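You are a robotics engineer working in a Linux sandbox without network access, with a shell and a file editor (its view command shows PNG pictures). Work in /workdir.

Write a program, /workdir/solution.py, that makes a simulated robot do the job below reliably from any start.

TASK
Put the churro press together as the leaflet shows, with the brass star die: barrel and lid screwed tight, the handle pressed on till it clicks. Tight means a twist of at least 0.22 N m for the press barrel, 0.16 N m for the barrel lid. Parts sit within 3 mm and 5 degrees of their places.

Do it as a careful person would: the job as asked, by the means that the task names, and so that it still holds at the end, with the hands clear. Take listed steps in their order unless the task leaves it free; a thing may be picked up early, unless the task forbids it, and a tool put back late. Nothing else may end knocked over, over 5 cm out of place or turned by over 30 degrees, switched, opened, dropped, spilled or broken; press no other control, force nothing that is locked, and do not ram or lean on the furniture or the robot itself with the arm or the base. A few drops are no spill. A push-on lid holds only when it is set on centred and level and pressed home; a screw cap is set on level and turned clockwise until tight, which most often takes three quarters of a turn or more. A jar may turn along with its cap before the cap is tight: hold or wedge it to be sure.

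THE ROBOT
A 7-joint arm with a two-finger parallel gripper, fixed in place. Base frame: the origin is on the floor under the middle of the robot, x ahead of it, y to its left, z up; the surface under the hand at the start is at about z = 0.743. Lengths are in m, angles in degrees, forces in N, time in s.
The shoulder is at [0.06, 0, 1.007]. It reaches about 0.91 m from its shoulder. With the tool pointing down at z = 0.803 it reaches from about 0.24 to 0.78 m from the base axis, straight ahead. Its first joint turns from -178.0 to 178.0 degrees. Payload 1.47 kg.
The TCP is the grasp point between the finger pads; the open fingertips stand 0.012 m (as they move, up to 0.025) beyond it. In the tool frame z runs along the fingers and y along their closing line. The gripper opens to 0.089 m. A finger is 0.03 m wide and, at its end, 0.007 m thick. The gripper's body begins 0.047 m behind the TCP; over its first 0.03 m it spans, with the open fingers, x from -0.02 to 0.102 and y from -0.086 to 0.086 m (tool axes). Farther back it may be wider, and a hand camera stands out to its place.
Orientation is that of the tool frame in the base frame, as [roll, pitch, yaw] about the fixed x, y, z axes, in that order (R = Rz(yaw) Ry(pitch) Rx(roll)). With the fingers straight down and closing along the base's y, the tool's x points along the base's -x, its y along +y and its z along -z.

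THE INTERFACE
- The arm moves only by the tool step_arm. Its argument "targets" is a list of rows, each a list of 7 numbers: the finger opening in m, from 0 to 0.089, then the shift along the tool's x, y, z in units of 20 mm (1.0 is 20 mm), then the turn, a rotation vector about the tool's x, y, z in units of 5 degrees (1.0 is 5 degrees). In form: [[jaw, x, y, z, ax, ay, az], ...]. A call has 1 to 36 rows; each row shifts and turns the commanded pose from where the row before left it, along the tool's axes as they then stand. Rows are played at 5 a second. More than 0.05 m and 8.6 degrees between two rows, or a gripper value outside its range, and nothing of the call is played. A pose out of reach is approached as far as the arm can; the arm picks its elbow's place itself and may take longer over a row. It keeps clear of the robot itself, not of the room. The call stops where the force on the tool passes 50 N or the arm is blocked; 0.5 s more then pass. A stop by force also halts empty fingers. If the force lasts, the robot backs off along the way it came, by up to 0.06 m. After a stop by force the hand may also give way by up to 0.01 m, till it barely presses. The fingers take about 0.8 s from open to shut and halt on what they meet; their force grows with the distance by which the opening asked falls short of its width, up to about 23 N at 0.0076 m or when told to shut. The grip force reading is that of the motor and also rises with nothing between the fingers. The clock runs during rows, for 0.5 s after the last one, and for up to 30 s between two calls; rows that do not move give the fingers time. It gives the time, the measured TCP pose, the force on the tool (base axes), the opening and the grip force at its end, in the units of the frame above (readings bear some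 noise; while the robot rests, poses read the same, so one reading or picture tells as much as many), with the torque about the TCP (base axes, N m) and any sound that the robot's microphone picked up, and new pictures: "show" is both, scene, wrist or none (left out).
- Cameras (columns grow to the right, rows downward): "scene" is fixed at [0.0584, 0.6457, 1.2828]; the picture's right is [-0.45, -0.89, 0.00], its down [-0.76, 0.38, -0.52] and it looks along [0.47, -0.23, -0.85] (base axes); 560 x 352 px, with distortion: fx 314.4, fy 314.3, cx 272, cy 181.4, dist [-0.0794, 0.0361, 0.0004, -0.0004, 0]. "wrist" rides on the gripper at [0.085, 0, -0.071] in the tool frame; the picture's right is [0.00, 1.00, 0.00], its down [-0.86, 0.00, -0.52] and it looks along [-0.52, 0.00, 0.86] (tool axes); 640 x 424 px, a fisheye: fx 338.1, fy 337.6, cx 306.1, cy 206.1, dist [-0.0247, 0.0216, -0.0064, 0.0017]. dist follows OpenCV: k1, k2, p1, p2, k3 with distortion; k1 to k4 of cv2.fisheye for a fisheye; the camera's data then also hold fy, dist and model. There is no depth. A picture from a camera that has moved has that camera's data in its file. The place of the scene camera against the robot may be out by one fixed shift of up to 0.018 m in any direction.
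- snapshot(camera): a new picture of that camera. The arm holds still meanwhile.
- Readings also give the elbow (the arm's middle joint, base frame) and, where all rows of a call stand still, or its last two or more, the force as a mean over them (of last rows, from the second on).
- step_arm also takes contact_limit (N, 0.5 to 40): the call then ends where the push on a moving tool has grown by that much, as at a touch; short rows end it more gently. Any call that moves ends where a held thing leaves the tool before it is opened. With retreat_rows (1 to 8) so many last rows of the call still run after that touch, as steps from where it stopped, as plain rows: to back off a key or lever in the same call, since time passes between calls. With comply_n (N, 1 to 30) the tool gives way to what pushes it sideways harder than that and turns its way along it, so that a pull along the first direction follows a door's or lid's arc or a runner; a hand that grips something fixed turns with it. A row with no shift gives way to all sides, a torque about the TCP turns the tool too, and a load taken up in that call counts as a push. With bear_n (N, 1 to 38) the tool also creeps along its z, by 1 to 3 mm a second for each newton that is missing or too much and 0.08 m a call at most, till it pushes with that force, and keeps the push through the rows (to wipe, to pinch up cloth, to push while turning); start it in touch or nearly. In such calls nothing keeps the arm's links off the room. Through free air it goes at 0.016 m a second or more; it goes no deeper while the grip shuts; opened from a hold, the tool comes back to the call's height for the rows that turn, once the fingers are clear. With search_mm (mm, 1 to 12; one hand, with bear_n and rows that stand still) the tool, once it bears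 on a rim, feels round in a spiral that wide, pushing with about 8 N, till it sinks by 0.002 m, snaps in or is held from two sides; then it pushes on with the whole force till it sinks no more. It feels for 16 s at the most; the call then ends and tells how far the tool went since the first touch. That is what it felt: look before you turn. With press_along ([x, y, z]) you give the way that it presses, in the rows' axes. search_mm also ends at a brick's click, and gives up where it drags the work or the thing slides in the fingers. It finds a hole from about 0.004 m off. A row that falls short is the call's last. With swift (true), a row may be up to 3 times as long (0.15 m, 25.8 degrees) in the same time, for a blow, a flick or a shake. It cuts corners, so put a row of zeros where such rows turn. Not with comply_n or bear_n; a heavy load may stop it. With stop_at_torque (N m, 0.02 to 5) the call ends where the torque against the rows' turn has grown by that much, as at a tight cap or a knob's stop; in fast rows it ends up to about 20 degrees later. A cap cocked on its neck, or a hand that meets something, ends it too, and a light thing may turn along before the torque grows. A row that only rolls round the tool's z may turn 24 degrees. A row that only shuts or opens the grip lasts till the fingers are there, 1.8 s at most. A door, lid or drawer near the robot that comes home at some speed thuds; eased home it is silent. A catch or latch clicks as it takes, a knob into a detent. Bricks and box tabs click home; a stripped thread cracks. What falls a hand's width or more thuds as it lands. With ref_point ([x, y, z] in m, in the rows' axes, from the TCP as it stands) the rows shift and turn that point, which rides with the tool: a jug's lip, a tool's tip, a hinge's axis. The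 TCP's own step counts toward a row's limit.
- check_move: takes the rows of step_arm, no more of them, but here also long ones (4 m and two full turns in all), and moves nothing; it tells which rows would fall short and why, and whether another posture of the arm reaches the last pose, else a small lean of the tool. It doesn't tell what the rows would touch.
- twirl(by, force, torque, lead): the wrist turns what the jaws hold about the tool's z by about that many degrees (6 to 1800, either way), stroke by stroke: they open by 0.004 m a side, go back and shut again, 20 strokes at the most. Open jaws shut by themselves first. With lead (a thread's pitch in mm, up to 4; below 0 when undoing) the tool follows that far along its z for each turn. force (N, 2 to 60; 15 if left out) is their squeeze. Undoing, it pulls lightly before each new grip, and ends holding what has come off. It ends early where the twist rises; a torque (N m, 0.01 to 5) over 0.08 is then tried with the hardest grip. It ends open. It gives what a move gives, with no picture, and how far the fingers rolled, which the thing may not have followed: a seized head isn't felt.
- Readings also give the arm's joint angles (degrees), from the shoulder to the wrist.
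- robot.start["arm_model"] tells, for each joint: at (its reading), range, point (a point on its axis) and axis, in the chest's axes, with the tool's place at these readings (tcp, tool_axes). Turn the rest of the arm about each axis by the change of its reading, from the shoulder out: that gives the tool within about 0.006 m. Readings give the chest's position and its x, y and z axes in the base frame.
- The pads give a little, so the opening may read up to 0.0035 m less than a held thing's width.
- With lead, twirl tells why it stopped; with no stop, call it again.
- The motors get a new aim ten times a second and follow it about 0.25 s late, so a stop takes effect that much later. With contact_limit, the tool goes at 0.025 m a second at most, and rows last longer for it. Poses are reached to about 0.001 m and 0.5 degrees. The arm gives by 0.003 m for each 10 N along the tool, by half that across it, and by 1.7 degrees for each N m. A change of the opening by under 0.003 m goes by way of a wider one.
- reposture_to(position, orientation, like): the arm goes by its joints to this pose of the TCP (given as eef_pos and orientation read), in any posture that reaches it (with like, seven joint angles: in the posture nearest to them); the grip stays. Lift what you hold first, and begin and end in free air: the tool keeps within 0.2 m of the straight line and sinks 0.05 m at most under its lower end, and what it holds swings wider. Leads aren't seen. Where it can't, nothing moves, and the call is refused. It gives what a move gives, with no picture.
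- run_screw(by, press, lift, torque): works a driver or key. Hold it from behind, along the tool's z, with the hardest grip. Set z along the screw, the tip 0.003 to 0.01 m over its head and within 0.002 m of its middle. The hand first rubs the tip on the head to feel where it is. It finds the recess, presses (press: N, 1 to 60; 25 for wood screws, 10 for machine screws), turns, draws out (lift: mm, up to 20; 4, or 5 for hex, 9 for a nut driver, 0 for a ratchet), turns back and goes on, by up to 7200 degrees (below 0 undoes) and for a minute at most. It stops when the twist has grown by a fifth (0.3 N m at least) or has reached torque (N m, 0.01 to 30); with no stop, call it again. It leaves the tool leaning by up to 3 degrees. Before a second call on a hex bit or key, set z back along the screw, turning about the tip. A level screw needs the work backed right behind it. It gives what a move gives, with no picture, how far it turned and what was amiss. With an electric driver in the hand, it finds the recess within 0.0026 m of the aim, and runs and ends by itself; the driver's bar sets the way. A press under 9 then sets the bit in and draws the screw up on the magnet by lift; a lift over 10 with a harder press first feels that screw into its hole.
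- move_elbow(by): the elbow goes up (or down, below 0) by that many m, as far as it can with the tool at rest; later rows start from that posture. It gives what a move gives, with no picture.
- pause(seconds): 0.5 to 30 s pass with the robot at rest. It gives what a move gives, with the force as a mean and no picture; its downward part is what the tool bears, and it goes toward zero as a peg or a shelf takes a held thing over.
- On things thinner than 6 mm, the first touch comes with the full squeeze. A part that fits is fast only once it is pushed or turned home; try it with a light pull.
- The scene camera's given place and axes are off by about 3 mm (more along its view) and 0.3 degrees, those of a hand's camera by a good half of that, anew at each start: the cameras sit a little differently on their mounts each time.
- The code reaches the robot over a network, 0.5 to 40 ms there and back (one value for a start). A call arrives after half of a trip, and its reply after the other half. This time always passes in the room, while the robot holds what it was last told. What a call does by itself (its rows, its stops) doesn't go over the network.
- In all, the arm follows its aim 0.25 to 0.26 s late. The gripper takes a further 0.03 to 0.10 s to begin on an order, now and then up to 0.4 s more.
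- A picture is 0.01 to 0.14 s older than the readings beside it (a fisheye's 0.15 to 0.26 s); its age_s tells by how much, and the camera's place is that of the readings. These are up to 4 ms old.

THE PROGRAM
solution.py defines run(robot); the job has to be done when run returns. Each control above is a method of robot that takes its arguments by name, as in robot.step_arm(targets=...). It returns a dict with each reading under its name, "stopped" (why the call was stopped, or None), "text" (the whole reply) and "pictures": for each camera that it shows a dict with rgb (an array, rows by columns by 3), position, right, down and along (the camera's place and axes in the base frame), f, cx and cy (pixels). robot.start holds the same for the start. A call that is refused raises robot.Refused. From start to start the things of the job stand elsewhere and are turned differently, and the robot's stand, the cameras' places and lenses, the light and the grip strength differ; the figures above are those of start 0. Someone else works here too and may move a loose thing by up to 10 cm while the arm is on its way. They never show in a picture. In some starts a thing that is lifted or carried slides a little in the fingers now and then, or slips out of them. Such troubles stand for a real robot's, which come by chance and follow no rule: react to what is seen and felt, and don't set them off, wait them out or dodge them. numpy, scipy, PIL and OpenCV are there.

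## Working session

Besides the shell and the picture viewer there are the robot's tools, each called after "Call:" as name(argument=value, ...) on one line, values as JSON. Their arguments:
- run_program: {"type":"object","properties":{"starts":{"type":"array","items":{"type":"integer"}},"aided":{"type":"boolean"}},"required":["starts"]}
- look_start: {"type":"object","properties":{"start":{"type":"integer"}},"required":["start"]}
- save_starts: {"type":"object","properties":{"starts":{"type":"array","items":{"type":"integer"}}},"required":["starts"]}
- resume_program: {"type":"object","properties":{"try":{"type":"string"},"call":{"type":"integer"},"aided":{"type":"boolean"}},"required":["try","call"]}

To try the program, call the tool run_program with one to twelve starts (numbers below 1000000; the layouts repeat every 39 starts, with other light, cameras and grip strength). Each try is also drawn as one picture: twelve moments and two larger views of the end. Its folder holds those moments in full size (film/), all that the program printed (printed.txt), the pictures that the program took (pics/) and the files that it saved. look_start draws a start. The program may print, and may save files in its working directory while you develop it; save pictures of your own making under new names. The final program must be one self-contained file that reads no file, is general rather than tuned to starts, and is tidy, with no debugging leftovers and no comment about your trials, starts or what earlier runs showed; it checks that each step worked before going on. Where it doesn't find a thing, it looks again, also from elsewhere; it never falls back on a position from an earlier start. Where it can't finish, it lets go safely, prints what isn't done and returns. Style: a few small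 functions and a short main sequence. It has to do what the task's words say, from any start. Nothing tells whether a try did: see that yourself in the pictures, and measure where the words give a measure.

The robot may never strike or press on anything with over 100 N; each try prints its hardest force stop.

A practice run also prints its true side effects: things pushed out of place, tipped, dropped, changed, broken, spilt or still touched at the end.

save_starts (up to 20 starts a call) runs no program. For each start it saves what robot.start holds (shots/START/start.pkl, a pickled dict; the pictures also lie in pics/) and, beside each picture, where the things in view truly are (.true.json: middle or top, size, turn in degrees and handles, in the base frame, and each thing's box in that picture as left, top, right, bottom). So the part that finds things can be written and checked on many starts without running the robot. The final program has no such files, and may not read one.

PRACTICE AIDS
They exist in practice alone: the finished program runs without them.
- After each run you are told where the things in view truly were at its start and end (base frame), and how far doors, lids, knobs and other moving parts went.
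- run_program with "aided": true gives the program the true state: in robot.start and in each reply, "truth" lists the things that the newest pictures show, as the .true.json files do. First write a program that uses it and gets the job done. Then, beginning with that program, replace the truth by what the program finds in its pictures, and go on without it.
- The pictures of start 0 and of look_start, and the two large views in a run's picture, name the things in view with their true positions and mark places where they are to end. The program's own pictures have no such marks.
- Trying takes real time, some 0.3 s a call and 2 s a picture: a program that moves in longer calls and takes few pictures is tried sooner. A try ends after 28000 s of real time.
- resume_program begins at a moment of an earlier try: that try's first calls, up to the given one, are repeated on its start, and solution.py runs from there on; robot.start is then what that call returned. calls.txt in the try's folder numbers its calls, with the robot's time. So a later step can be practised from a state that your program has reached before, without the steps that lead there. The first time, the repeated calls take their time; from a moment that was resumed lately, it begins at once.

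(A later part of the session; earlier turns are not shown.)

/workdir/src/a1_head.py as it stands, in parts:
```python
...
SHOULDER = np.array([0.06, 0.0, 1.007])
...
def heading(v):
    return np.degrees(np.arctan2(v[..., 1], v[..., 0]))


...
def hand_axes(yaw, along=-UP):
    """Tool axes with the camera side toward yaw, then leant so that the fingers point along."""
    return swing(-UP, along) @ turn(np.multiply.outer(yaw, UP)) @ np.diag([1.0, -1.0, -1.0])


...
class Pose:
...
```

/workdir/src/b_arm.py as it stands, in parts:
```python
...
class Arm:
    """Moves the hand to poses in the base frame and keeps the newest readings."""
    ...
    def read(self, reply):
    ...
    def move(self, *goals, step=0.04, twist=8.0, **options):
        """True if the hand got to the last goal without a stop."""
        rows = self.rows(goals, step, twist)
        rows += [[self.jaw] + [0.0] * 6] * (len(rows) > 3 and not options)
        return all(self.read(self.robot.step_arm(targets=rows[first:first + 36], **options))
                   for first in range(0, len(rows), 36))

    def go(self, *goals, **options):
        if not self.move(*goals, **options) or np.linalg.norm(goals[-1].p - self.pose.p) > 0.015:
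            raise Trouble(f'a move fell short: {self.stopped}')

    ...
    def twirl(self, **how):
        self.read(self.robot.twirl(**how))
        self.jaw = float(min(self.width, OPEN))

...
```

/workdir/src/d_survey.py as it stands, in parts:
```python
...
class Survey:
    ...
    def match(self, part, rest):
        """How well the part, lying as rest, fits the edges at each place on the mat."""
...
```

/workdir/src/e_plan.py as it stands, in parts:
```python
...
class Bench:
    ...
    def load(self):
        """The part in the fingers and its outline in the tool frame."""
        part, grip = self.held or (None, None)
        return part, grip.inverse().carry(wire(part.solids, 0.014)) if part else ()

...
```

```bash
cd /workdir; sed -n '60p;110,125p' runs/020_start0/notes.txt | cut -c1-700; cat shots/0/pics/*wrist.true.json | python -c "
import json,sys
d=json.load(sys.stdin)
for t in (d if isinstance(d,list) else d['things']): print(t)" | cut -c1-260
```

```text
272 381s twist 0.2 0.26 0.18@0.29/-149 0.19@0.25/-149 0.23@0.27/-149 0.23@0.24/-149 0.23@0.30/-149 0.24@0.28/-150 0.25@0.27/-150 0.17@0.22/-150 0.15@0.25/-150 0.13@0.19/-150 0.24@0.00/-150 0.11@0.19/-150 0.12@0.18/-150 0.22@0.00/-150 0.16@0.00/-150 0.22@0.00/-150 0.19@0.00/-150 0.23@0.00/-150 0.12@0.00/-150 0.11@0.00/-150 0.07@0.00/-150 0.12@0.00/-150 0.16@0.00/-150
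614 832s lowered handle 0.0001091 (-0.3 1.1 2.3) None
621 838s truth wooden handle [0.438, 0.487, 0.99] -> [0.438, 0.488, 0.948] tilt 0
623 846s ELBOW [13.9, 54.0, 81.7, 62.2, -54.5, 100.0, -73.4]
626 847s press 0.4135 [0.4378 0.4872 0.7431 t0.0 y-51.3] err(0.1 -0.2) y-52.0
626 847s inspect handle 0.3433 [0.4382 0.4873 0.9368 t0.0 y134.0] err(0.2 -0.7 -0.7) T t0 y134.0
626 847s TROUBLE the handle does not sit right
628 853s reposture [22.3, 51.5, 78.6, 47.7, -53.7, 107.8, -78.1] [53.0, -22.6, -0.6, 109.1, -0.3, 93.4, 0.2]
643 866s stand 0.4192 [0.4380 0.4872 0.7430 t0.0 y-51.4] err(0.3 -0.2) y-52.0
643 866s found handle 0.5134 [0.4382 0.4874 0.9373 t0.0 y133.6] err(0.2 -0.6 -0.2) T t0 y134.0
643 866s found drip dish 0.4585 [0.1585 0.3294 0.7420 t3.4 y45.0] err(0.1 0.0 -0.5) T t5 y-65.0
643 866s TROUBLE the handle does not sit right
659 885s stand 0.3949 [0.4379 0.4866 0.7430 t0.0 y-51.4] err(0.2 -0.8) y-52.0
659 885s found handle 0.53 [0.4379 0.4871 0.9378 t0.0 y134.1] err(-0.1 -0.9 0.3) T t0 y134.0
659 885s found drip dish 0.4782 [0.1588 0.3294 0.7427 t3.8 y45.0] err(0.3 0.0 0.1) T t5 y-65.0
659 885s TROUBLE the handle does not sit right
675 905s stand 0.4237 [0.4381 0.4874 0.7430 t0.0 y-51.4] err(0.4 -0.0) y-52.0
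{'name': 'churro press stand', 'centre': [0.359, 0.443, 0.776], 'size': [0.136, 0.14, 0.066], 'yaw': -46.0, 'tilt': 0, 'foot_top_z': [0.743, 0.809], 'box': [281, 122, 442, 279]}
{'name': 'barrel seal', 'centre': [0.318, 0.302, 0.75], 'size': [0.059, 0.059, 0.004], 'yaw': -54.0, 'tilt': 10, 'foot_top_z': [0.742, 0.759], 'box': [209, 145, 265, 197]}
{'name': 'star die', 'centre': [0.053, 0.429, 0.758], 'size': [0.046, 0.046, 0.032], 'yaw': 117.0, 'tilt': 11, 'foot_top_z': [0.737, 0.779], 'box': [337, -115, 400, -65]}
{'name': 'press plunger', 'centre': [0.171, 0.699, 0.806], 'size': [0.048, 0.048, 0.132], 'yaw': -155.0, 'tilt': 0, 'foot_top_z': [0.74, 0.872], 'box': [554, 41, 660, 114]}
{'name': 'drip dish', 'centre': [0.158, 0.329, 0.751], 'size': [0.058, 0.058, 0.017], 'yaw': -65.0, 'tilt': 5, 'foot_top_z': [0.739, 0.763], 'box': [218, -13, 287, 50]}
{'name': 'press barrel', 'centre': [0.209, 0.405, 0.798], 'size': [0.056, 0.056, 0.11], 'yaw': -139.0, 'tilt': 0, 'foot_top_z': [0.743, 0.853], 'box': [306, 41, 392, 132]}
{'name': 'barrel lid', 'centre': [0.448, 0.316, 0.754], 'size': [0.058, 0.058, 0.023], 'yaw': 5.0, 'tilt': 0, 'foot_top_z': [0.743, 0.766], 'box': [234, 247, 281, 289]}
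{'name': 'wooden handle', 'centre': [0.305, 0.194, 0.753], 'size': [0.096, 0.022, 0.021], 'yaw': 121.0, 'tilt': 0, 'foot_top_z': [0.743, 0.764], 'box': [114, 136, 179, 191]}
{'name': 'round die', 'centre': [0.162, 0.459, 0.763], 'size': [0.046, 0.046, 0.032], 'yaw': -45.0, 'tilt': 0, 'foot_top_z': [0.747, 0.779], 'box': [373, -2, 431, 54]}
{'name': 'scourer pack', 'centre': [-0.011, 0.59, 0.757], 'size': [0.085, 0.052, 0.034], 'yaw': 48.0, 'tilt': 0, 'foot_top_z': [0.74, 0.774], 'box': [453, -156, 590, -34]}
{'name': 'descaler tub', 'centre': [0.068, 0.673, 0.76], 'size': [0.05, 0.05, 0.041], 'yaw': -39.0, 'tilt': 0, 'foot_top_z': [0.74, 0.781], 'box': [534, -65, 621, 24]}
{'name': 'churro press leaflet', 'centre': [0.489, 0.707, 0.873], 'size': [0.42, 0.193, 0.265], 'yaw': -44.0, 'tilt': 0, 'foot_top_z': [0.74, 1.005], 'box': [365, 130, 686, 482]}
```

View /workdir/start0/pics/000_scene.png

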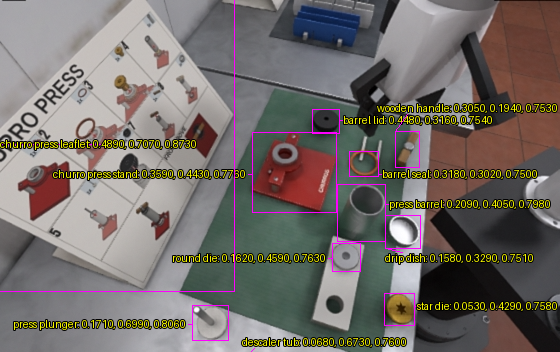

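```bash
cd /workdir; sed -n '606,628p' runs/020_start0/calls.txt | cut -c1-260; python - <<'E'
import pickle
L=pickle.load(open('runs/020_start0/log.pkl','rb'))
for l in L:
    if 595<l['call']<650: print(l['call'],l['p'].round(3),[(t['name'][:12],t['centre'],t['yaw']) for t in l['truth'] if t['name'] in('wooden handle','press plunger','barrel lid')])
E
ls runs/020_start0/pics | tail -5; tail -30 runs/020_start0/printed.txt | cut -c1-200
```

```text
606 825.4 s step_arm
607 826.1 s step_arm
608 827.0 s step_arm
609 827.7 s step_arm
610 828.5 s step_arm
611 829.2 s step_arm
612 829.9 s step_arm
613 830.6 s step_arm
614 832.5 s step_arm
615 833.5 s step_arm
616 835.0 s step_arm
617 835.1 s check_move
618 837.0 s step_arm
619 837.7 s step_arm
620 838.4 s step_arm
621 838.4 s snapshot
622 838.6 s check_move
623 845.5 s step_arm
624 846.2 s step_arm
625 847.0 s step_arm
626 847.0 s snapshot
627 850.7 s step_arm
628 853.0 s reposture_to
605 [0.438 0.487 1.008] [('press plunge', [0.438, 0.488, 0.883], -151.0), ('barrel lid', [0.438, 0.487, 0.915], 15.0), ('wooden handl', [0.438, 0.487, 0.99], 129.0)]
621 [0.439 0.487 1.029] [('press plunge', [0.438, 0.488, 0.883], -151.0), ('barrel lid', [0.438, 0.487, 0.915], 15.0), ('wooden handl', [0.438, 0.488, 0.948], 134.0)]
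626 [0.438 0.487 1.028] [('press plunge', [0.438, 0.488, 0.883], -151.0), ('barrel lid', [0.438, 0.487, 0.915], 15.0), ('wooden handl', [0.438, 0.488, 0.948], 134.0)]
631 [0.115 0.403 1.09 ] [('press plunge', [0.438, 0.488, 0.883], -151.0), ('barrel lid', [0.438, 0.487, 0.915], 15.0), ('wooden handl', [0.438, 0.488, 0.948], 134.0)]
634 [0.23  0.519 1.075] [('press plunge', [0.438, 0.488, 0.883], -151.0), ('barrel lid', [0.438, 0.487, 0.915], 15.0), ('wooden handl', [0.438, 0.488, 0.948], 134.0)]
637 [0.276 0.357 1.081] [('press plunge', [0.438, 0.488, 0.883], -151.0), ('barrel lid', [0.438, 0.487, 0.915], 15.0), ('wooden handl', [0.438, 0.488, 0.948], 134.0)]
640 [0.329 0.189 1.09 ] [('press plunge', [0.438, 0.488, 0.883], -151.0), ('barrel lid', [0.438, 0.487, 0.915], 15.0), ('wooden handl', [0.438, 0.488, 0.948], 134.0)]
643 [0.444 0.305 1.081] [('press plunge', [0.438, 0.488, 0.883], -151.0), ('barrel lid', [0.438, 0.487, 0.915], 15.0), ('wooden handl', [0.438, 0.488, 0.948], 134.0)]
647 [0.136 0.469 1.123] [('press plunge', [0.438, 0.488, 0.883], -151.0), ('barrel lid', [0.438, 0.487, 0.915], 15.0), ('wooden handl', [0.438, 0.488, 0.948], 134.0)]
899_wrist.png
902_wrist.json
902_wrist.png
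905_wrist.json
905_wrist.png
the stand is not where it was
the handle does not sit right
the handle does not sit right
the handle does not sit right
the handle does not sit right
the handle does not sit right
the handle does not sit right
the handle does not sit right
the handle does not sit right
the handle does not sit right
the handle does not sit right
the handle does not sit right
the handle does not sit right
the handle does not sit right
the handle does not sit right
the handle does not sit right
left to do: ['handle', 'drip dish']
```

```bash
cd /workdir; python - <<'E'
import pickle,glob
for f in sorted(glob.glob('runs/*/log.pkl')):
    try: L=pickle.load(open(f,'rb'))
    except Exception as e: continue
    prev=None; out=[]
    for l in L:
        if not isinstance(l,dict) or not l.get('truth'): continue
        T={t['name']:t for t in l['truth']}
        if 'wooden handle' in T and 'press plunger' in T and 'churro press stand' in T and T['wooden handle']['centre'][2]>0.93:
            s=(T['wooden handle']['centre'][2],T['churro press stand']['yaw'],T['press plunger']['yaw'],T['wooden handle']['yaw'])
            if s!=prev: out.append(s)
            prev=s
    if out: print(f,out[:5],'h-p',(out[-1][3]-out[-1][2])%360,'h-s',(out[-1][3]-out[-1][1])%180)
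E
ls runs
```

```text
runs/018_start0/log.pkl [(0.99, -47.0, -156.0, 139.0), (0.948, -47.0, -155.0, 135.0), (0.948, -47.0, -140.0, 150.0)] h-p 290.0 h-s 17.0
runs/018_start30/log.pkl [(0.992, -91.0, -60.0, -91.0), (0.948, -91.0, -60.0, -91.0), (0.948, -91.0, -79.0, -110.0)] h-p 329.0 h-s 161.0
runs/019_start0/log.pkl [(0.99, -47.0, -157.0, 133.0), (0.948, -47.0, -157.0, 134.0)] h-p 291.0 h-s 1.0
runs/019_start4/log.pkl [(0.992, 138.0, -43.0, 138.0), (0.948, 138.0, -43.0, 138.0)] h-p 181.0 h-s 0.0
runs/019_start73/log.pkl [(0.988, 169.0, 113.0, 163.0), (0.948, 169.0, 113.0, 169.0)] h-p 56.0 h-s 0.0
runs/020_start0/log.pkl [(0.99, -52.0, -151.0, 129.0), (0.948, -52.0, -151.0, 134.0)] h-p 285.0 h-s 6.0
runs/020_start13/log.pkl [(0.989, -63.0, -93.0, 117.0), (0.948, -63.0, -93.0, 117.0)] h-p 210.0 h-s 0.0
runs/020_start42/log.pkl [(0.989, -167.0, -13.0, 7.0), (0.948, -167.0, -13.0, 13.0)] h-p 26.0 h-s 0.0
runs/020_start6/log.pkl [(0.979, -28.0, -163.0, -28.0), (0.948, -28.0, -163.0, -28.0)] h-p 135.0 h-s 0.0
runs/020_start75/log.pkl [(0.989, 166.0, -72.0, 166.0), (0.948, 166.0, -72.0, 166.0)] h-p 238.0 h-s 0.0
002_start1
004_start0
005_start0
006_start30
007_start30
008_start30
009_start30
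010_start30
011_start30
012_start0
012_start30
013_start19
013_start30
014_start0
014_start13
014_start2
014_start4
014_start6
014_start7
015_start42
015_start48
015_start49
015_start50
015_start56
015_start59
015_start64
015_start68
015_start71
015_start73
015_start75
015_start77
016_start73
017_start0
017_start30
018_start0
018_start30
018_start6
018_start73
019_start0
019_start4
019_start6
019_start73
020_start0
020_start13
020_start42
020_start6
020_start73
020_start75
```

```bash
cd /workdir; grep -h -B2 -A6 "left the tool" runs/*/notes.txt | cut -c1-190 | grep -v "^--" | grep -E "left the tool|truth|gripped" | head -60
```

```text
43 68s STOP stopped in row 1: the held thing left the tool; the commanded pose is now the measured one
43 68s gripped seal 0
48 73s truth barrel seal [0.318, 0.302, 0.75] -> [0.337, 0.301, 0.749] tilt 8
498 590s gripped lid 0.0571
501 593s STOP row 7: the held thing left the tool
501 593s TROUBLE a move fell short: row 7: the held thing left the tool
505 600s truth barrel lid [0.448, 0.316, 0.754] -> [0.443, 0.313, 0.754] tilt 0
706 869s gripped drip dish 0.0579
709 874s STOP row 12: the held thing left the tool
709 874s TROUBLE a move fell short: row 12: the held thing left the tool
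714 883s truth drip dish [0.158, 0.329, 0.751] -> [0.206, 0.352, 0.751] tilt 0
756 931s gripped drip dish 0.0572
759 935s STOP row 7: the held thing left the tool
759 935s TROUBLE a move fell short: row 7: the held thing left the tool
213 241s gripped barrel 0.0555
216 244s STOP row 7: the held thing left the tool [0.233, 0.676, 0.949]
216 244s TROUBLE a move fell short: row 7: the held thing left the tool
718 1051s gripped drip dish 0.0568
719 1053s STOP row 5: the held thing left the tool [0.423, 0.336, 0.798]
719 1053s TROUBLE a move fell short: row 5: the held thing left the tool
168 204s gripped star die 0.0454
171 210s STOP row 17: the held thing left the tool [0.407, 0.427, 0.941]
171 210s TROUBLE a move fell short: row 17: the held thing left the tool
175 214s truth star die [0.376, 0.245, 0.758] -> [0.374, 0.367, 0.759] tilt 180
175 214s truth press barrel [0.381, 0.406, 0.798] -> [0.383, 0.417, 0.798] tilt 0
426 535s gripped lid 0.0573
429 537s STOP row 2: the held thing left the tool [0.234, 0.282, 0.813]
429 537s TROUBLE a move fell short: row 2: the held thing left the tool
434 546s truth barrel lid [0.233, 0.282, 0.754] -> [0.228, 0.28, 0.754] tilt 0
```

```bash
cd /workdir; grep -n "drip dish" runs/020_start42/notes.txt | head -3 | cut -c1-100; awk '/entry/{f=1} f' runs/020_start42/notes.txt | cut -c1-210 | head -48
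```

```text
9:16 17s found drip dish 0.5063 [0.4344 0.2870 0.7425 t1.6 y45.0] err(-2.5 -0.3 -0.0) T t0 y139.0
52:232 261s found drip dish 0.5155 [0.4369 0.2870 0.7423 t1.3 y45.0] err(0.0 -0.2 -0.2) T t0 y139.0
113:601 792s located drip dish 0.6493 [0.4371 0.2870 0.7433 t0.0 y45.0] err(0.1 -0.0 0.8) T t0 y139.
591 767s entry 0 12.34
601 792s located drip dish 0.6493 [0.4371 0.2870 0.7433 t0.0 y45.0] err(0.1 -0.0 0.8) T t0 y139.0
601 792s plan drip dish 1.7 14
606 798s located drip dish 0.6822 [0.4372 0.2869 0.7431 t0.0 y45.0] err(0.2 -0.1 0.6) T t0 y139.0
623 813s reached drip dish (0.0 -0.6 0.1)
624 814s gripped drip dish 0.0571
625 816s route 26.2
631 831s held drip dish 0.5226 [0.3737 0.6236 0.7805 t1.6 y-67.1] err(0.6 -0.2 -0.0) T t1 y29.0 (1.8 0.9 5.1)
631 831s press 0.3538 [0.3925 0.5456 0.7430 t0.0 y-166.9] err(-0.1 -1.0) y-167.0
636 840s held drip dish 0.4854 [0.3746 0.6219 0.7852 t0.2 y-76.9] err(0.6 -0.1 -0.3) T t1 y19.0 (0.1 0.0 -0.1)
636 840s press 0.4511 [0.3921 0.5457 0.7430 t0.0 y-166.9] err(-0.5 -1.0) y-167.0
645 852s lowered drip dish 0.0002289 (-0.1 0.9 3.0) None
652 858s truth drip dish [0.374, 0.622, 0.794] -> [0.374, 0.622, 0.763] tilt 0
657 864s press 0.479 [0.3923 0.5456 0.7430 t0.0 y-167.1] err(-0.3 -1.0) y-167.0
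657 864s inspect drip dish 0.4128 [0.3734 0.6224 0.7551 t0.0 y-76.9] err(-0.6 0.4 0.6) T t0 y19.0
657 864s push 12.34 62
672 894s pushed -0.002551 (0.5 1.3 0.0) row 6: contact [87.9, 53.2, -14.0, 86.1, -68.1, 55.5, 85.0]
679 912s truth drip dish [0.374, 0.622, 0.763] -> [0.386, 0.549, 0.763] tilt 0
684 918s press 0.4055 [0.3929 0.5472 0.7430 t0.0 y-166.5] err(0.3 0.5) y-167.0
684 918s inspect drip dish 0.4341 [0.3872 0.5477 0.7548 t0.0 y-167.1] err(1.2 -1.3 0.3) T t0 y15.0
684 918s TROUBLE the drip dish does not sit right
700 944s stand 0.4098 [0.3920 0.5463 0.7430 t0.0 y-167.1] err(-0.6 -0.3) y-167.0
700 944s found drip dish 0.2705 [0.1888 0.5725 0.7442 t4.6 y45.0] err(-197.6 24.1 -10.4) T t0 y15.0
700 944s entry 0 12.34
710 966s located drip dish 0.07674 [0.1948 0.5653 0.7525 t15.1 y45.0] err(-192.8 17.8 -2.3) T t0 y15.0
710 966s TROUBLE the drip dish is not where it was
726 984s stand 0.4035 [0.3922 0.5461 0.7430 t0.0 y-167.1] err(-0.4 -0.6) y-167.0
726 984s found drip dish 0.2413 [0.1956 0.5658 0.7532 t12.1 y45.1] err(-191.5 18.2 -1.5) T t0 y15.0
726 984s entry 0 12.34
736 1005s located drip dish 0.2219 [0.1964 0.5658 0.7536 t14.3 y45.1] err(-191.0 18.3 -1.2) T t0 y15.0
736 1005s plan drip dish 1.7 14
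741 1010s located drip dish 0.1698 [0.1963 0.5658 0.7536 t14.4 y45.1] err(-191.1 18.3 -1.2) T t0 y15.0
755 1023s reached drip dish (0.0 -0.2 0.2)
756 1025s gripped drip dish 0.0614
757 1026s STOP row 5: the force on the tool passed its limit at 60 N (the readings are from after the stop) [0.195, 0.567, 0.78]
757 1026s TROUBLE a move fell short: row 5: the force on the tool passed its limit at 60 N (the readings are from after the stop
759 1027s STOP row 4: the force on the tool passed its limit at 53 N (the readings are from after the stop) [0.196, 0.566, 0.781]
759 1027s TROUBLE a move fell short: row 4: the force on the tool passed its limit at 53 N (the readings are from after the stop
761 1029s STOP row 4: the force on the tool passed its limit at 55 N (the readings are from after the stop) [0.197, 0.566, 0.782]
761 1029s TROUBLE a move fell short: row 4: the force on the tool passed its limit at 55 N (the readings are from after the stop
763 1030s STOP row 4: the force on the tool passed its limit at 52 N (the readings are from after the stop) [0.198, 0.565, 0.783]
763 1030s TROUBLE a move fell short: row 4: the force on the tool passed its limit at 52 N (the readings are from after the stop
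765 1031s STOP row 3: the force on the tool passed its limit at 58 N (the readings are from after the stop) [0.198, 0.565, 0.784]
765 1031s TROUBLE a move fell short: row 3: the force on the tool passed its limit at 58 N (the readings are from after the stop
767 1032s STOP row 3: the force on the tool passed its limit at 53 N (the readings are from after the stop) [0.198, 0.565, 0.785]
767 1032s TROUBLE a move fell short: row 3: the force on the tool passed its limit at 53 N (the readings are from after the stop
769 1034s STOP row 3: the force on the tool passed its limit at 50 N (the readings are from after the stop) [0.199, 0.564, 0.786]
769 1034s TROUBLE a move fell short: row 3: the force on the tool passed its limit at 50 N (the readings are from after the stop
```

```bash
cd /workdir; awk '/entry/{f=1} f' runs/020_start75/notes.txt | cut -c1-230 | grep -v -E "^[0-9]+ [0-9]+s (stand|press)" | head -40; grep -n -B6 -A3 "fell short: None" runs/020_start75/notes.txt | cut -c1-230 | head -24
```

```text
686 915s entry 0 12.34
696 939s located drip dish 0.5964 [0.3148 0.1401 0.7421 t3.1 y45.0] err(0.4 -0.2 0.6) T t3 y-88.0
696 939s plan drip dish 1.9 14
701 944s located drip dish 0.6285 [0.3149 0.1401 0.7420 t3.2 y45.0] err(0.5 -0.2 0.4) T t3 y-88.0
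718 959s reached drip dish (0.3 -0.5 -0.5)
719 961s gripped drip dish 0.0579
725 974s held drip dish 0.5148 [0.3715 0.5239 0.7835 t0.9 y76.3] err(-0.5 -2.0 0.0) T t1 y-57.0 (-1.6 0.6 1.1)
729 982s lowered drip dish -0.0002377 (0.7 1.1 3.2) None
736 988s truth drip dish [0.372, 0.526, 0.792] -> [0.371, 0.527, 0.763] tilt 0
741 995s inspect drip dish 0.5694 [0.3710 0.5265 0.7552 t0.0 y76.2] err(-0.0 -0.5 0.7) T t0 y-57.0
741 995s push 12.34 62
763 1036s pushed -0.001752 (1.4 1.5 -1.5) row 6: contact [71.4, 53.9, 11.8, 82.4, -65.4, 87.3, 95.9]
769 1044s truth drip dish [0.371, 0.527, 0.763] -> [0.348, 0.455, 0.763] tilt 0
774 1054s inspect drip dish 0.389 [0.3478 0.4553 0.7545 t0.0 y165.5] err(-0.2 0.3 0.0) T t0 y-57.0
774 1054s TROUBLE the drip dish does not sit right
790 1078s CRASHTraceback (most recent call last):
  File "solution.py", line 1385, in run
    try: _run(Spy(robot))
         ~~~~^^^^^^^^^^^^
  File "solution.py", line 1318, in run
    views = take_stock(arm, bench, attempt)
  File "solution.py", line 1017, in take_stock
    pose, quality = max((pose, quality), locate(found.views, bench, part, known[part]), key=score)
                                         ~~~~~~^^^^^^^^^^^^^^^^^^^^^^^^^^^^^^^^^^^^^^^
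  File "solution.py", line 1082, in locate
    pose, quality = refit(views, part, guess, (0.0025, 0.0025, 0.002, 4, 4, spin), others)
                    ~~~~~^^^^^^^^^^^^^^^^^^^^^^^^^^^^^^^^^^^^^^^^^^^^^^^^^^^^^^^^^^^^^^^^^
  File "solution.py", line 1074, in refit
    pose, quality = fit_pose(views, part.solids, guess, np.multiply(spread, scale), others, axes=axes)
                    ~~~~~~~~^^^^^^^^^^^^^^^^^^^^^^^^^^^^^^^^^^^^^^^^^^^^^^^^^^^^^^^^^^^^^^^^^^^^^^^^^^
  File "solution.py", line 564, in fit_pose
    found = [edge_matches(view, solids, pose, scale * spread, axes, others) for view in views]
             ~~~~~~~~~~~~^^^^^^^^^^^^^^^^^^^^^^^^^^^^^^^^^^^^^^^^^^^^^^^^^^
  File "solution.py", line 523, in edge_matches
    free = sample(view.free, pixels[None])[0] > 0.9
           ~~~~~~^^^^^^^^^^^^^^^^^^^^^^^^^
  File "solution.py", line 450, in sample
    return cv2.remap(image, pixels[..., 0], pixels[..., 1], cv2.INTER_LINEAR)
           ~~~~~~~~~^^^^^^^^^^^^^^^^^^^^^^^^^^^^^^^^^^^^^^^^^^^^^^^^^^^^^^^^^
cv2.error: OpenCV(4.12.0) /io/opencv/modules/imgproc/src/imgwarp.cpp:1703: error: (-215:Assertion failed) !_map1.empty() in function 'remap'
100-513 644s reached lid (-0.5 -1.2 -0.8)
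101-514 645s gripped lid 0.057
102-515 706s ELBOW [113.2, 86.0, -112.6, 96.8, 82.5, 112.1, 168.0]
103-515 706s twirled lid None 168 0.9371 0.071
104-523 713s twist 0.02 0.00 0.01@0.00/58 0.0@0.00/58 0.01@0.00/57 0.01@0.00/56 0.0@0.00/55 0.04@0.00/55 0.02@0.00/54 0.01@0.00/53 0.04@0.00/53 0.08@0.00/52 -0.07@0.00/52 0.02@0.00/52 0.01@0.00/52 0.01@0.00/52 0.0@0.00/52 0.04@0.0
105-550 736s SHORT 0.01753 17.93 [107.5, 89.1, -122.7, 92.6, 86.5, 123.3, 175.5] model roll -122.5 stretch 0
106:550 736s TROUBLE a move fell short: None
107-551 737s SHORT 0.07814 0.5099 [104.1, 89.5, -127.9, 89.7, 88.7, 128.4, 175.1] model roll -140.3 stretch 0
108:551 737s TROUBLE a move fell short: None
109-552 738s SHORT 0.05861 0.1738 [103.2, 86.8, -128.6, 87.0, 87.3, 129.1, 175.4] model roll -140.7 stretch 0
110:552 738s TROUBLE a move fell short: None
111-553 738s SHORT 0.05121 0.7583 [102.6, 85.5, -128.7, 85.2, 86.7, 129.7, 175.3] model roll -140.8 stretch 0
112:553 738s TROUBLE a move fell short: None
113-554 739s SHORT 0.04261 0.66 [102.0, 84.1, -128.9, 83.1, 86.0, 130.3, 175.2] model roll -141.1 stretch 0
114:554 739s TROUBLE a move fell short: None
115-555 740s SHORT 0.03242 0.7138 [100.7, 83.3, -130.1, 81.0, 86.3, 131.9, 175.2] model roll -141.5 stretch 0
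116:555 740s TROUBLE a move fell short: None
117-556 741s SHORT 0.02344 0.1 [99.5, 83.0, -131.8, 79.4, 87.5, 133.6, 175.6] model roll -141.9 stretch 0
118:556 741s TROUBLE a move fell short: None
119-557 742s SHORT 0.01902 0.7606 [99.5, 82.6, -132.2, 79.0, 87.0, 133.5, 175.1] model roll -141.7 stretch 0
120:557 742s TROUBLE a move fell short: None
121-559 748s reposture [96.3, 82.1, -135.9, 75.9, 90.0, 137.3, 175.5] [56.1, -22.4, 1.4, 108.9, 0.4, 93.4, -0.6]
122-562 750s truth churro press stand [0.355, 0.48, 0.776] -> [0.358, 0.475, 0.776] tilt 0
123-562 750s truth barrel seal [0.351, 0.455, 0.799] -> [0.352, 0.45, 0.799] tilt 0
```

```bash
cd /workdir; python - <<'E'
import re,glob,collections,numpy as np
Q=collections.defaultdict(list)
for f in glob.glob('runs/0[12][0789]_*/notes.txt'):
    for l in open(f):
        m=re.match(r'\d+ \d+s (found|located|inspect|held) ([a-z ]+?) ([\d.e-]+) \[.*err\(([-\d.]+) ([-\d.]+) ([-\d.]+)\)',l)
        if m:
            e=np.linalg.norm([float(m[i]) for i in (4,5,6)])
            Q[m[1],m[2],e<4].append(float(m[3]))
for k in sorted(Q):
    v=np.array(Q[k]); print(k,len(v),np.round(np.percentile(v,[0,10,50,100]),2))
E
```

```text
('found', 'barrel', np.False_) 4 [0.38 0.4  0.45 0.46]
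('found', 'barrel', np.True_) 40 [0.36 0.41 0.49 0.66]
('found', 'drip dish', np.False_) 11 [0.24 0.24 0.4  0.52]
('found', 'drip dish', np.True_) 63 [0.43 0.46 0.48 0.64]
('found', 'handle', np.False_) 5 [0.51 0.52 0.55 0.56]
('found', 'handle', np.True_) 62 [0.46 0.47 0.56 0.76]
('found', 'lid', np.False_) 7 [0.56 0.56 0.58 0.72]
('found', 'lid', np.True_) 45 [0.55 0.56 0.6  0.79]
('found', 'plunger', np.False_) 9 [0.05 0.05 0.09 0.7 ]
('found', 'plunger', np.True_) 40 [0.27 0.36 0.58 0.74]
('found', 'seal', np.False_) 10 [0.53 0.55 0.7  0.84]
('found', 'seal', np.True_) 14 [0.45 0.59 0.67 0.81]
('found', 'star die', np.False_) 16 [0.14 0.15 0.16 0.55]
('found', 'star die', np.True_) 25 [0.3  0.32 0.52 0.62]
('held', 'barrel', np.True_) 12 [0.51 0.53 0.61 0.72]
('held', 'drip dish', np.True_) 10 [0.31 0.39 0.52 0.62]
('held', 'handle', np.True_) 10 [0.46 0.47 0.52 0.59]
('held', 'lid', np.True_) 10 [0.55 0.57 0.63 0.67]
('held', 'plunger', np.True_) 12 [0.65 0.67 0.71 0.77]
('held', 'seal', np.False_) 1 [0.51 0.51 0.51 0.51]
('held', 'seal', np.True_) 17 [0.45 0.48 0.52 0.63]
('held', 'star die', np.True_) 17 [0.51 0.52 0.63 0.78]
('inspect', 'barrel', np.True_) 27 [0.44 0.46 0.56 0.68]
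('inspect', 'drip dish', np.True_) 14 [0.26 0.37 0.41 0.65]
('inspect', 'handle', np.True_) 10 [0.34 0.37 0.43 0.49]
('inspect', 'lid', np.True_) 20 [0.49 0.53 0.61 0.74]
('inspect', 'plunger', np.True_) 12 [0.   0.03 0.37 0.48]
('inspect', 'seal', np.True_) 13 [0.28 0.31 0.52 0.59]
('inspect', 'star die', np.True_) 12 [0.36 0.49 0.54 0.67]
('located', 'barrel', np.False_) 1 [0. 0. 0. 0.]
('located', 'barrel', np.True_) 26 [0.35 0.37 0.43 0.61]
('located', 'drip dish', np.False_) 6 [0.02 0.05 0.19 0.22]
('located', 'drip dish', np.True_) 24 [0.08 0.44 0.6  0.7 ]
('located', 'handle', np.True_) 20 [0.21 0.31 0.42 0.51]
('located', 'lid', np.True_) 24 [0.18 0.44 0.53 0.66]
('located', 'plunger', np.True_) 24 [0.16 0.36 0.62 0.76]
('located', 'seal', np.False_) 3 [0.01 0.02 0.06 0.48]
('located', 'seal', np.True_) 34 [0.02 0.28 0.61 0.72]
('located', 'star die', np.False_) 2 [0.11 0.11 0.11 0.12]
('located', 'star die', np.True_) 32 [0.19 0.24 0.54 0.72]
```

```bash
cd /workdir; sed -n '84,101p;122,146p' runs/020_start75/notes.txt | cut -c1-200; grep -h "twirled" runs/019*/notes.txt runs/020*/notes.txt | cut -c1-110
```

```text
434 546s truth barrel lid [0.233, 0.282, 0.754] -> [0.228, 0.28, 0.754] tilt 0
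446 557s stand 0.4042 [0.3504 0.4555 0.7430 t0.0 y169.7] err(-0.3 0.1) y170.0
446 557s found lid 0.7198 [0.2293 0.2813 0.7432 t2.9 y45.0] err(0.9 0.9 0.7) T t0 y174.0
446 557s found handle 0.728 [0.5466 0.3463 0.7434 t0.0 y-155.6] err(-0.4 0.3 0.9) T t0 y-156.0
446 557s found drip dish 0.4729 [0.3144 0.1410 0.7418 t3.8 y45.0] err(0.1 0.5 0.2) T t3 y-88.0
456 579s located lid 0.4972 [0.2284 0.2803 0.7429 t0.0 y45.0] err(0.4 0.3 0.4) T t0 y174.0
456 579s plan lid 0 0
461 583s located lid 0.4648 [0.2284 0.2802 0.7430 t0.0 y45.0] err(0.4 0.2 0.5) T t0 y174.0
471 593s reached lid (-0.2 0.2 -0.1)
472 595s gripped lid 0.0567
478 604s held lid 0.6137 [0.3490 0.4556 0.9769 t0.3 y50.0] err(-0.9 -0.4 0.4) T t0 y179.0 (0.8 -0.0 2.1)
478 604s press 0.5103 [0.3498 0.4552 0.7430 t0.0 y169.8] err(-0.9 -0.1) y170.0
487 615s lowered lid 0.0006265 (0.2 0.3 0.7) row 16: contact
494 621s truth barrel lid [0.35, 0.456, 0.988] -> [0.35, 0.455, 0.921] tilt 0
499 626s press 0.4835 [0.3502 0.4549 0.7430 t0.0 y169.8] err(-0.5 -0.5) y170.0
499 626s inspect lid 0.5305 [0.3504 0.4553 0.9087 t0.0 y49.8] err(0.4 0.3 -0.8) T t0 y179.0
513 644s reached lid (-0.5 -1.2 -0.8)
514 645s gripped lid 0.057
562 750s truth churro press stand [0.355, 0.48, 0.776] -> [0.358, 0.475, 0.776] tilt 0
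562 750s truth barrel seal [0.351, 0.455, 0.799] -> [0.352, 0.45, 0.799] tilt 0
562 750s truth star die [0.35, 0.455, 0.801] -> [0.352, 0.451, 0.801] tilt 0
562 750s truth press plunger [0.35, 0.456, 0.883] -> [0.351, 0.452, 0.883] tilt 0
562 750s truth press barrel [0.35, 0.455, 0.856] -> [0.352, 0.451, 0.856] tilt 0
562 750s truth barrel lid [0.35, 0.455, 0.921] -> [0.352, 0.451, 0.917] tilt 0
574 760s stand 0.3204 [0.3518 0.4510 0.7430 t0.0 y166.1] err(-0.2 0.3) y166.0
574 760s found lid 0.7867 [0.3515 0.4510 0.9055 t0.0 y169.8] err(-0.5 -0.0 0.0) T t0 y51.0
574 760s found handle 0.759 [0.5466 0.3464 0.7437 t0.0 y-155.6] err(-0.4 0.4 1.2) T t0 y-156.0
574 760s found drip dish 0.4567 [0.3142 0.1410 0.7420 t3.5 y45.0] err(-0.1 0.6 0.5) T t3 y-88.0
594 788s reached lid (-0.5 0.4 0.9)
595 789s gripped lid 0.0581
596 814s twirled lid the twist at the wrist rose to the torque asked for -0.4 0.9358 0.0715
608 823s twist 0.2 0.22 0.21@0.25/176
625 840s press 0.499 [0.3515 0.4507 0.7430 t0.0 y166.1] err(-0.4 -0.0) y166.0
625 840s inspect lid 0.6893 [0.3514 0.4510 0.9027 t0.0 y166.1] err(-0.6 0.0 -0.8) T t0 y176.0
636 860s located handle 0.4656 [0.5471 0.3465 0.7431 t0.0 y-155.8] err(0.1 0.5 0.6) T t0 y-156.0
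636 860s plan handle 0.6 0
641 868s located handle 0.4031 [0.5471 0.3464 0.7432 t0.0 y-155.7] err(0.1 0.4 0.7) T t0 y-156.0
658 883s reached handle (-0.0 -0.6 0.0)
659 884s gripped handle 0.0219
665 893s held handle 0.493 [0.3513 0.4496 0.9793 t0.7 y165.7] err(0.3 -0.6 0.8) T t0 y166.0 (0.3 0.6 -0.7)
665 893s press 0.5463 [0.3520 0.4509 0.7430 t0.0 y166.1] err(0.0 0.1) y166.0
674 902s heard snap
674 902s lowered handle 0.0007708 (-0.6 0.0 0.6) row 7: contact
217 307s twirled barrel the twist at the wrist rose to the torque asked for 69.2 0.9053 0.0699
406 483s twirled barrel the twist at the wrist rose to the torque asked for -54 0.9047 0.07
585 738s twirled lid the twist at the wrist rose to the torque asked for 64.5 0.9356 0.0723
184 280s twirled barrel the twist at the wrist rose to the torque asked for 86.8 0.9051 0.0699
453 597s twirled lid the twist at the wrist rose to the torque asked for 64.6 0.9359 0.072
234 336s twirled barrel the twist at the wrist rose to the torque asked for 81.9 0.9028 0.07
415 578s twirled lid the twist at the wrist rose to the torque asked for 66.9 0.9344 0.071
260 371s twirled barrel the twist at the wrist rose to the torque asked for 82.2 0.904 0.0698
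371 499s twirled barrel the twist at the wrist rose to the torque asked for 5.3 0.9077 0.0698
544 753s twirled lid the twist at the wrist rose to the torque asked for 71.3 0.9348 0.0712
272 367s twirled barrel the twist at the wrist rose to the torque asked for 85.8 0.9043 0.0705
381 472s twirled barrel the twist at the wrist rose to the torque asked for -53.3 0.9042 0.0698
570 741s twirled lid the twist at the wrist rose to the torque asked for 68.1 0.9344 0.0713
318 406s twirled barrel the twist at the wrist rose to the torque asked for 103.1 0.9048 0.0701
506 668s twirled lid the twist at the wrist rose to the torque asked for 64.5 0.9341 0.0718
406 618s twirled barrel the twist at the wrist rose to the torque asked for 90 0.9043 0.0701
568 863s twirled lid the twist at the wrist rose to the torque asked for 72.3 0.935 0.0719
269 372s twirled barrel the twist at the wrist rose to the torque asked for 82.5 0.9045 0.0706
515 706s twirled lid None 168 0.9371 0.071
596 814s twirled lid the twist at the wrist rose to the torque asked for -0.4 0.9358 0.0715
```

```bash
cd /workdir; cp solution.py tmp/solution_020.py; cat > solution.py <<'E'
def run(robot):
    def show(t,r): print(t,[round(q) for q in r['joint angles']],r['elbow'],r['eef_pos'],round(r['orientation'][2]),r['stopped'],r['time'])
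    show('start',robot.start)
    r=robot.move_elbow(by=0.3); show('elbow',r); print(r['text'][:400])
    for k in range(5):
        r=robot.twirl(by=180,force=20,torque=0.27,lead=3); show('twirl',r)
        if k==0: print(r['text'][:600])
        if r['stopped']: break
        r=robot.move_elbow(by=0.3); show('elbow',r)
E
```

```text
(no output)
```

Call:
resume_program(try="020_start75", call=513, aided=true)

```text
start 75: the program ran to its end; ended at 644 s after 2 calls; force stops 2, the hardest at 50 N; side effects: ch lid is still touched; picture: runs/021_start75/film.png
truly, at the start (base frame, m): churro press stand middle [0.355, 0.48, 0.776], turned 171.0 degrees; barrel seal middle [0.376, 0.285, 0.75], turned -36.0 degrees; star die middle [0.187, 0.596, 0.759], turned 4.0 degrees; press plunger middle [0.064, 0.4, 0.808], turned -74.0 degrees; drip dish middle [0.314, 0.14, 0.75], turned -88.0 degrees; press barrel middle [0.272, 0.645, 0.798], turned -134.0 degrees; barrel lid middle [0.233, 0.282, 0.754], turned 171.0 degrees; wooden handle middle [0.547, 0.346, 0.753], turned -156.0 degrees; round die middle [0.162, 0.459, 0.763], turned -45.0 degrees; churro press leaflet middle [0.559, 0.641, 0.873], turned -54.0 degrees
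truly, at the end (base frame, m): churro press stand middle [0.355, 0.48, 0.776], turned 170.0 degrees; barrel seal middle [0.351, 0.454, 0.799], turned -35.0 degrees; press plunger middle [0.064, 0.4, 0.808], turned -74.0 degrees; drip dish middle [0.314, 0.14, 0.75], turned -88.0 degrees; press barrel middle [0.351, 0.455, 0.856], turned -146.0 degrees; barrel lid middle [0.237, 0.281, 0.754], turned 172.0 degrees; wooden handle middle [0.547, 0.346, 0.753], turned -156.0 degrees; round die middle [0.162, 0.459, 0.763], turned -45.0 degrees; scourer pack middle [-0.011, 0.59, 0.757], turned 48.0 degrees; descaler tub middle [0.068, 0.673, 0.76], turned -39.0 degrees
truly, parts that move: brown carton right wall turns from 90 (shut) to 0 (open) degrees: 2 at the start, 2 to 2 on the way, 2 at the end
start [63, -5, -5, 158, 0, 27, -57] [0.0768, 0.0209, 1.3044] [0.2287, 0.2775, 0.7853] 116 None 641.3
elbow [63, -5, -5, 158, 0, 27, -57] [0.0768, 0.0209, 1.3044] [0.2287, 0.2775, 0.7853] 116 None 642.1
time: 642.1
eef_pos: [0.2287, 0.2775, 0.7853]
orientation: [-179.4, -0.1, 115.5]
wrist_force: [0.7, 0.0, -0.1]
ft_torque: [0.01, -0.03, 0.04]
width: 0.0697
gripper_force: 0.1
joint angles: [63.3, -4.9, -4.8, 158.1, 0.0, 27.3, -57.1]
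elbow: [0.0768, 0.0209, 1.3044]
out of reach, approached as far as the arm can: row 1
chest position: [-0.0002, 0.0002, 1.0069]
chest axes: [[1.0, 0.0, 0.0], [0.0, 1.0
twirl [63, -6, -4, 158, -1, 28, -56] [0.0729, 0.0168, 1.3035] [0.2284, 0.2793, 0.7903] 115 the force on the tool passed its limit at 50 N (the readings are from after the stop); the commanded pose is now the measured one 643.5
time: 643.5
eef_pos: [0.2284, 0.2793, 0.7903]
orientation: [179.9, -0.1, 115.1]
wrist_force: [-0.8, -0.3, 3.1]
ft_torque: [-0.06, 0.02, 0.0]
width: 0.0002
gripper_force: 22.4
joint angles: [63.1, -6.0, -4.4, 158.2, -0.8, 27.6, -55.7]
elbow: [0.0729, 0.0168, 1.3035]
chest position: [-0.0002, 0.0001, 1.0069]
chest axes: [[1.0, 0.0, 0.0], [0.0, 1.0, 0.0001], [0.0, -0.0001, 1.0]]
stops so far: 2, the hardest at 50 N
stopped: the force on the tool passed its limit at 50 N (the readings are from after the stop); the commanded pose is now the measured one
fingers rolled: 0.0
strokes: 0
```

```bash
cd /workdir; cat src/*.py | grep -v '^ *note(' > solution.py; cat >> solution.py <<'E'

def run(robot):
    def show(t,r): print(t,[round(q) for q in r['joint angles']],r['elbow'],r['stopped'],r['time'],r.get('fingers rolled'),r.get('strokes'))
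    arm=Arm(robot)
    p=np.array([0.35,0.455,1.0]); b=heading(p-SHOULDER)
    for roll in (-60,-120,20):
        arm.go(Pose(p,hand_axes(b-roll))); print('roll',roll,np.round(arm.joints))
        try:
            for by in (60,200,500):
                r=robot.twirl(by=by,force=20); arm.read(r); show('twirl %d'%by,r)
        except robot.Refused as e: print(e)
        r=robot.move_elbow(by=0.3); arm.read(r); show('elbow',r)
    for roll in (100,140,160,100,0,-100,-140,-160,-100,0):
        arm.move(Pose(p,hand_axes(b-roll))); print('roll',roll,np.round(arm.joints))
    r=robot.move_elbow(by=0.3); arm.read(r); show('elbow',r)
E
```

```text
(no output)
```

Call:
run_program(starts=[30])

```text
start 30: the program ran to its end; ended at 59 s after 26 calls; force stops 0; side effects: none; picture: runs/022_start30/film.png
truly, at the start (base frame, m): churro press stand middle [0.599, 0.185, 0.776], turned -90.0 degrees; barrel seal middle [0.462, -0.023, 0.745], turned -98.0 degrees; star die middle [0.331, 0.396, 0.756], turned 123.0 degrees; press plunger middle [0.543, 0.374, 0.809], turned -57.0 degrees; drip dish middle [0.342, 0.034, 0.751], turned -90.0 degrees; press barrel middle [0.639, 0.353, 0.798], turned -170.0 degrees; barrel lid middle [0.595, -0.048, 0.754], turned -140.0 degrees; wooden handle middle [0.437, 0.165, 0.753], turned -93.0 degrees; round die middle [0.439, 0.31, 0.763], turned -90.0 degrees; scourer pack middle [0.409, 0.525, 0.757], turned 3.0 degrees; descaler tub middle [0.524, 0.528, 0.76], turned -84.0 degrees; tablet pack middle [0.404, 0.615, 0.758], turned -2.0 degrees
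truly, at the end (base frame, m): churro press stand middle [0.599, 0.185, 0.776], turned -90.0 degrees; barrel seal middle [0.462, -0.023, 0.745], turned -98.0 degrees; star die middle [0.331, 0.396, 0.756], turned 123.0 degrees; press plunger middle [0.543, 0.374, 0.809], turned -57.0 degrees; drip dish middle [0.342, 0.034, 0.751], turned -90.0 degrees; press barrel middle [0.639, 0.353, 0.798], turned -170.0 degrees; barrel lid middle [0.595, -0.048, 0.754], turned -140.0 degrees; wooden handle middle [0.437, 0.165, 0.753], turned -93.0 degrees; scourer pack middle [0.409, 0.525, 0.757], turned 3.0 degrees; round die middle [0.439, 0.31, 0.763], turned -90.0 degrees; tablet pack middle [0.404, 0.615, 0.758], turned -2.0 degrees; descaler tub middle [0.524, 0.528, 0.76], turned -84.0 degrees; test strip pack middle [0.524, 0.615, 0.752], turned 1.0 degrees; rinse aid bottle middle [0.624, 0.61, 0.773], turned -86.0 degrees; brown carton right bottom flap middle [0.414, 0.77, 0.744], turned to -0.0 degrees (shut 90.0, open 0.0); brown carton right wall middle [0.499, 0.77, 0.744], turned to 2.0 degrees (shut 90.0, open 0.0)
truly, parts that move: brown carton right bottom flap turns from 90 (shut) to 0 (open) degrees: -0 at the start, -0 to -0 on the way, -0 at the end; brown carton right wall turns from 90 (shut) to 0 (open) degrees: 2 at the start, 2 to 2 on the way, 2 at the end
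roll -60 [ 53.  13.   5.  96.  -1.  72. -59.]
twirl 60 [53, 12, 5, 96, -1, 71, -59] [0.1248, 0.0943, 1.2863] the jaws are shut, and hold nothing 5.5 0.0 0
twirl 200 [53, 12, 5, 96, -1, 71, -59] [0.1248, 0.0943, 1.2863] the jaws are shut, and hold nothing 7.6 0.0 0
twirl 500 [53, 12, 5, 96, -1, 71, -59] [0.1248, 0.0943, 1.2863] the jaws are shut, and hold nothing 9.6 0.0 0
elbow [53, 12, 5, 96, -1, 71, -59] [0.1248, 0.0943, 1.2863] None 10.4 None None
roll -120 [  47.   13.   12.   96.   -3.   72. -118.]
twirl 60 [47, 13, 12, 96, -3, 72, -118] [0.1292, 0.091, 1.2808] the jaws are shut, and hold nothing 15.6 0.0 0
twirl 200 [47, 13, 12, 96, -3, 72, -118] [0.1292, 0.091, 1.2808] the jaws are shut, and hold nothing 17.6 0.0 0
twirl 500 [47, 13, 12, 96, -3, 72, -118] [0.1292, 0.091, 1.2808] the jaws are shut, and hold nothing 19.7 0.0 0
elbow [47, 13, 12, 96, -3, 72, -118] [0.1292, 0.091, 1.2808] None 20.5 None None
roll 20 [55. 12.  2. 96. -0. 71. 20.]
twirl 60 [55, 12, 2, 96, 0, 71, 20] [0.123, 0.0941, 1.2821] the jaws are shut, and hold nothing 28.2 0.0 0
twirl 200 [55, 12, 2, 96, 0, 71, 20] [0.123, 0.0941, 1.2821] the jaws are shut, and hold nothing 30.2 0.0 0
twirl 500 [55, 12, 2, 96, 0, 71, 20] [0.123, 0.0941, 1.2821] the jaws are shut, and hold nothing 32.2 0.0 0
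elbow [55, 12, 2, 96, 0, 71, 20] [0.123, 0.0941, 1.2821] None 33.0 None None
roll 100 [ 60.  12.  -3.  96.   1.  71. 100.]
roll 140 [ 63.  12.  -6.  96.   1.  72. 139.]
roll 160 [ 64.  13.  -7.  96.   1.  72. 159.]
roll 100 [ 58.  12.  -1.  96.   0.  72. 100.]
roll 0 [53. 12.  5. 96. -1. 71.  1.]
roll -100 [ 44.  13.  15.  96.  -4.  72. -98.]
roll -140 [  40.   13.   20.   96.   -5.   72. -137.]
roll -160 [  38.   13.   22.   96.   -5.   72. -156.]
roll -100 [ 46.  13.  13.  96.  -3.  71. -98.]
roll 0 [52. 13.  6. 96. -1. 72.  1.]
elbow [52, 13, 6, 96, -1, 72, 1] [0.1252, 0.0967, 1.2785] None 58.6 None None
```

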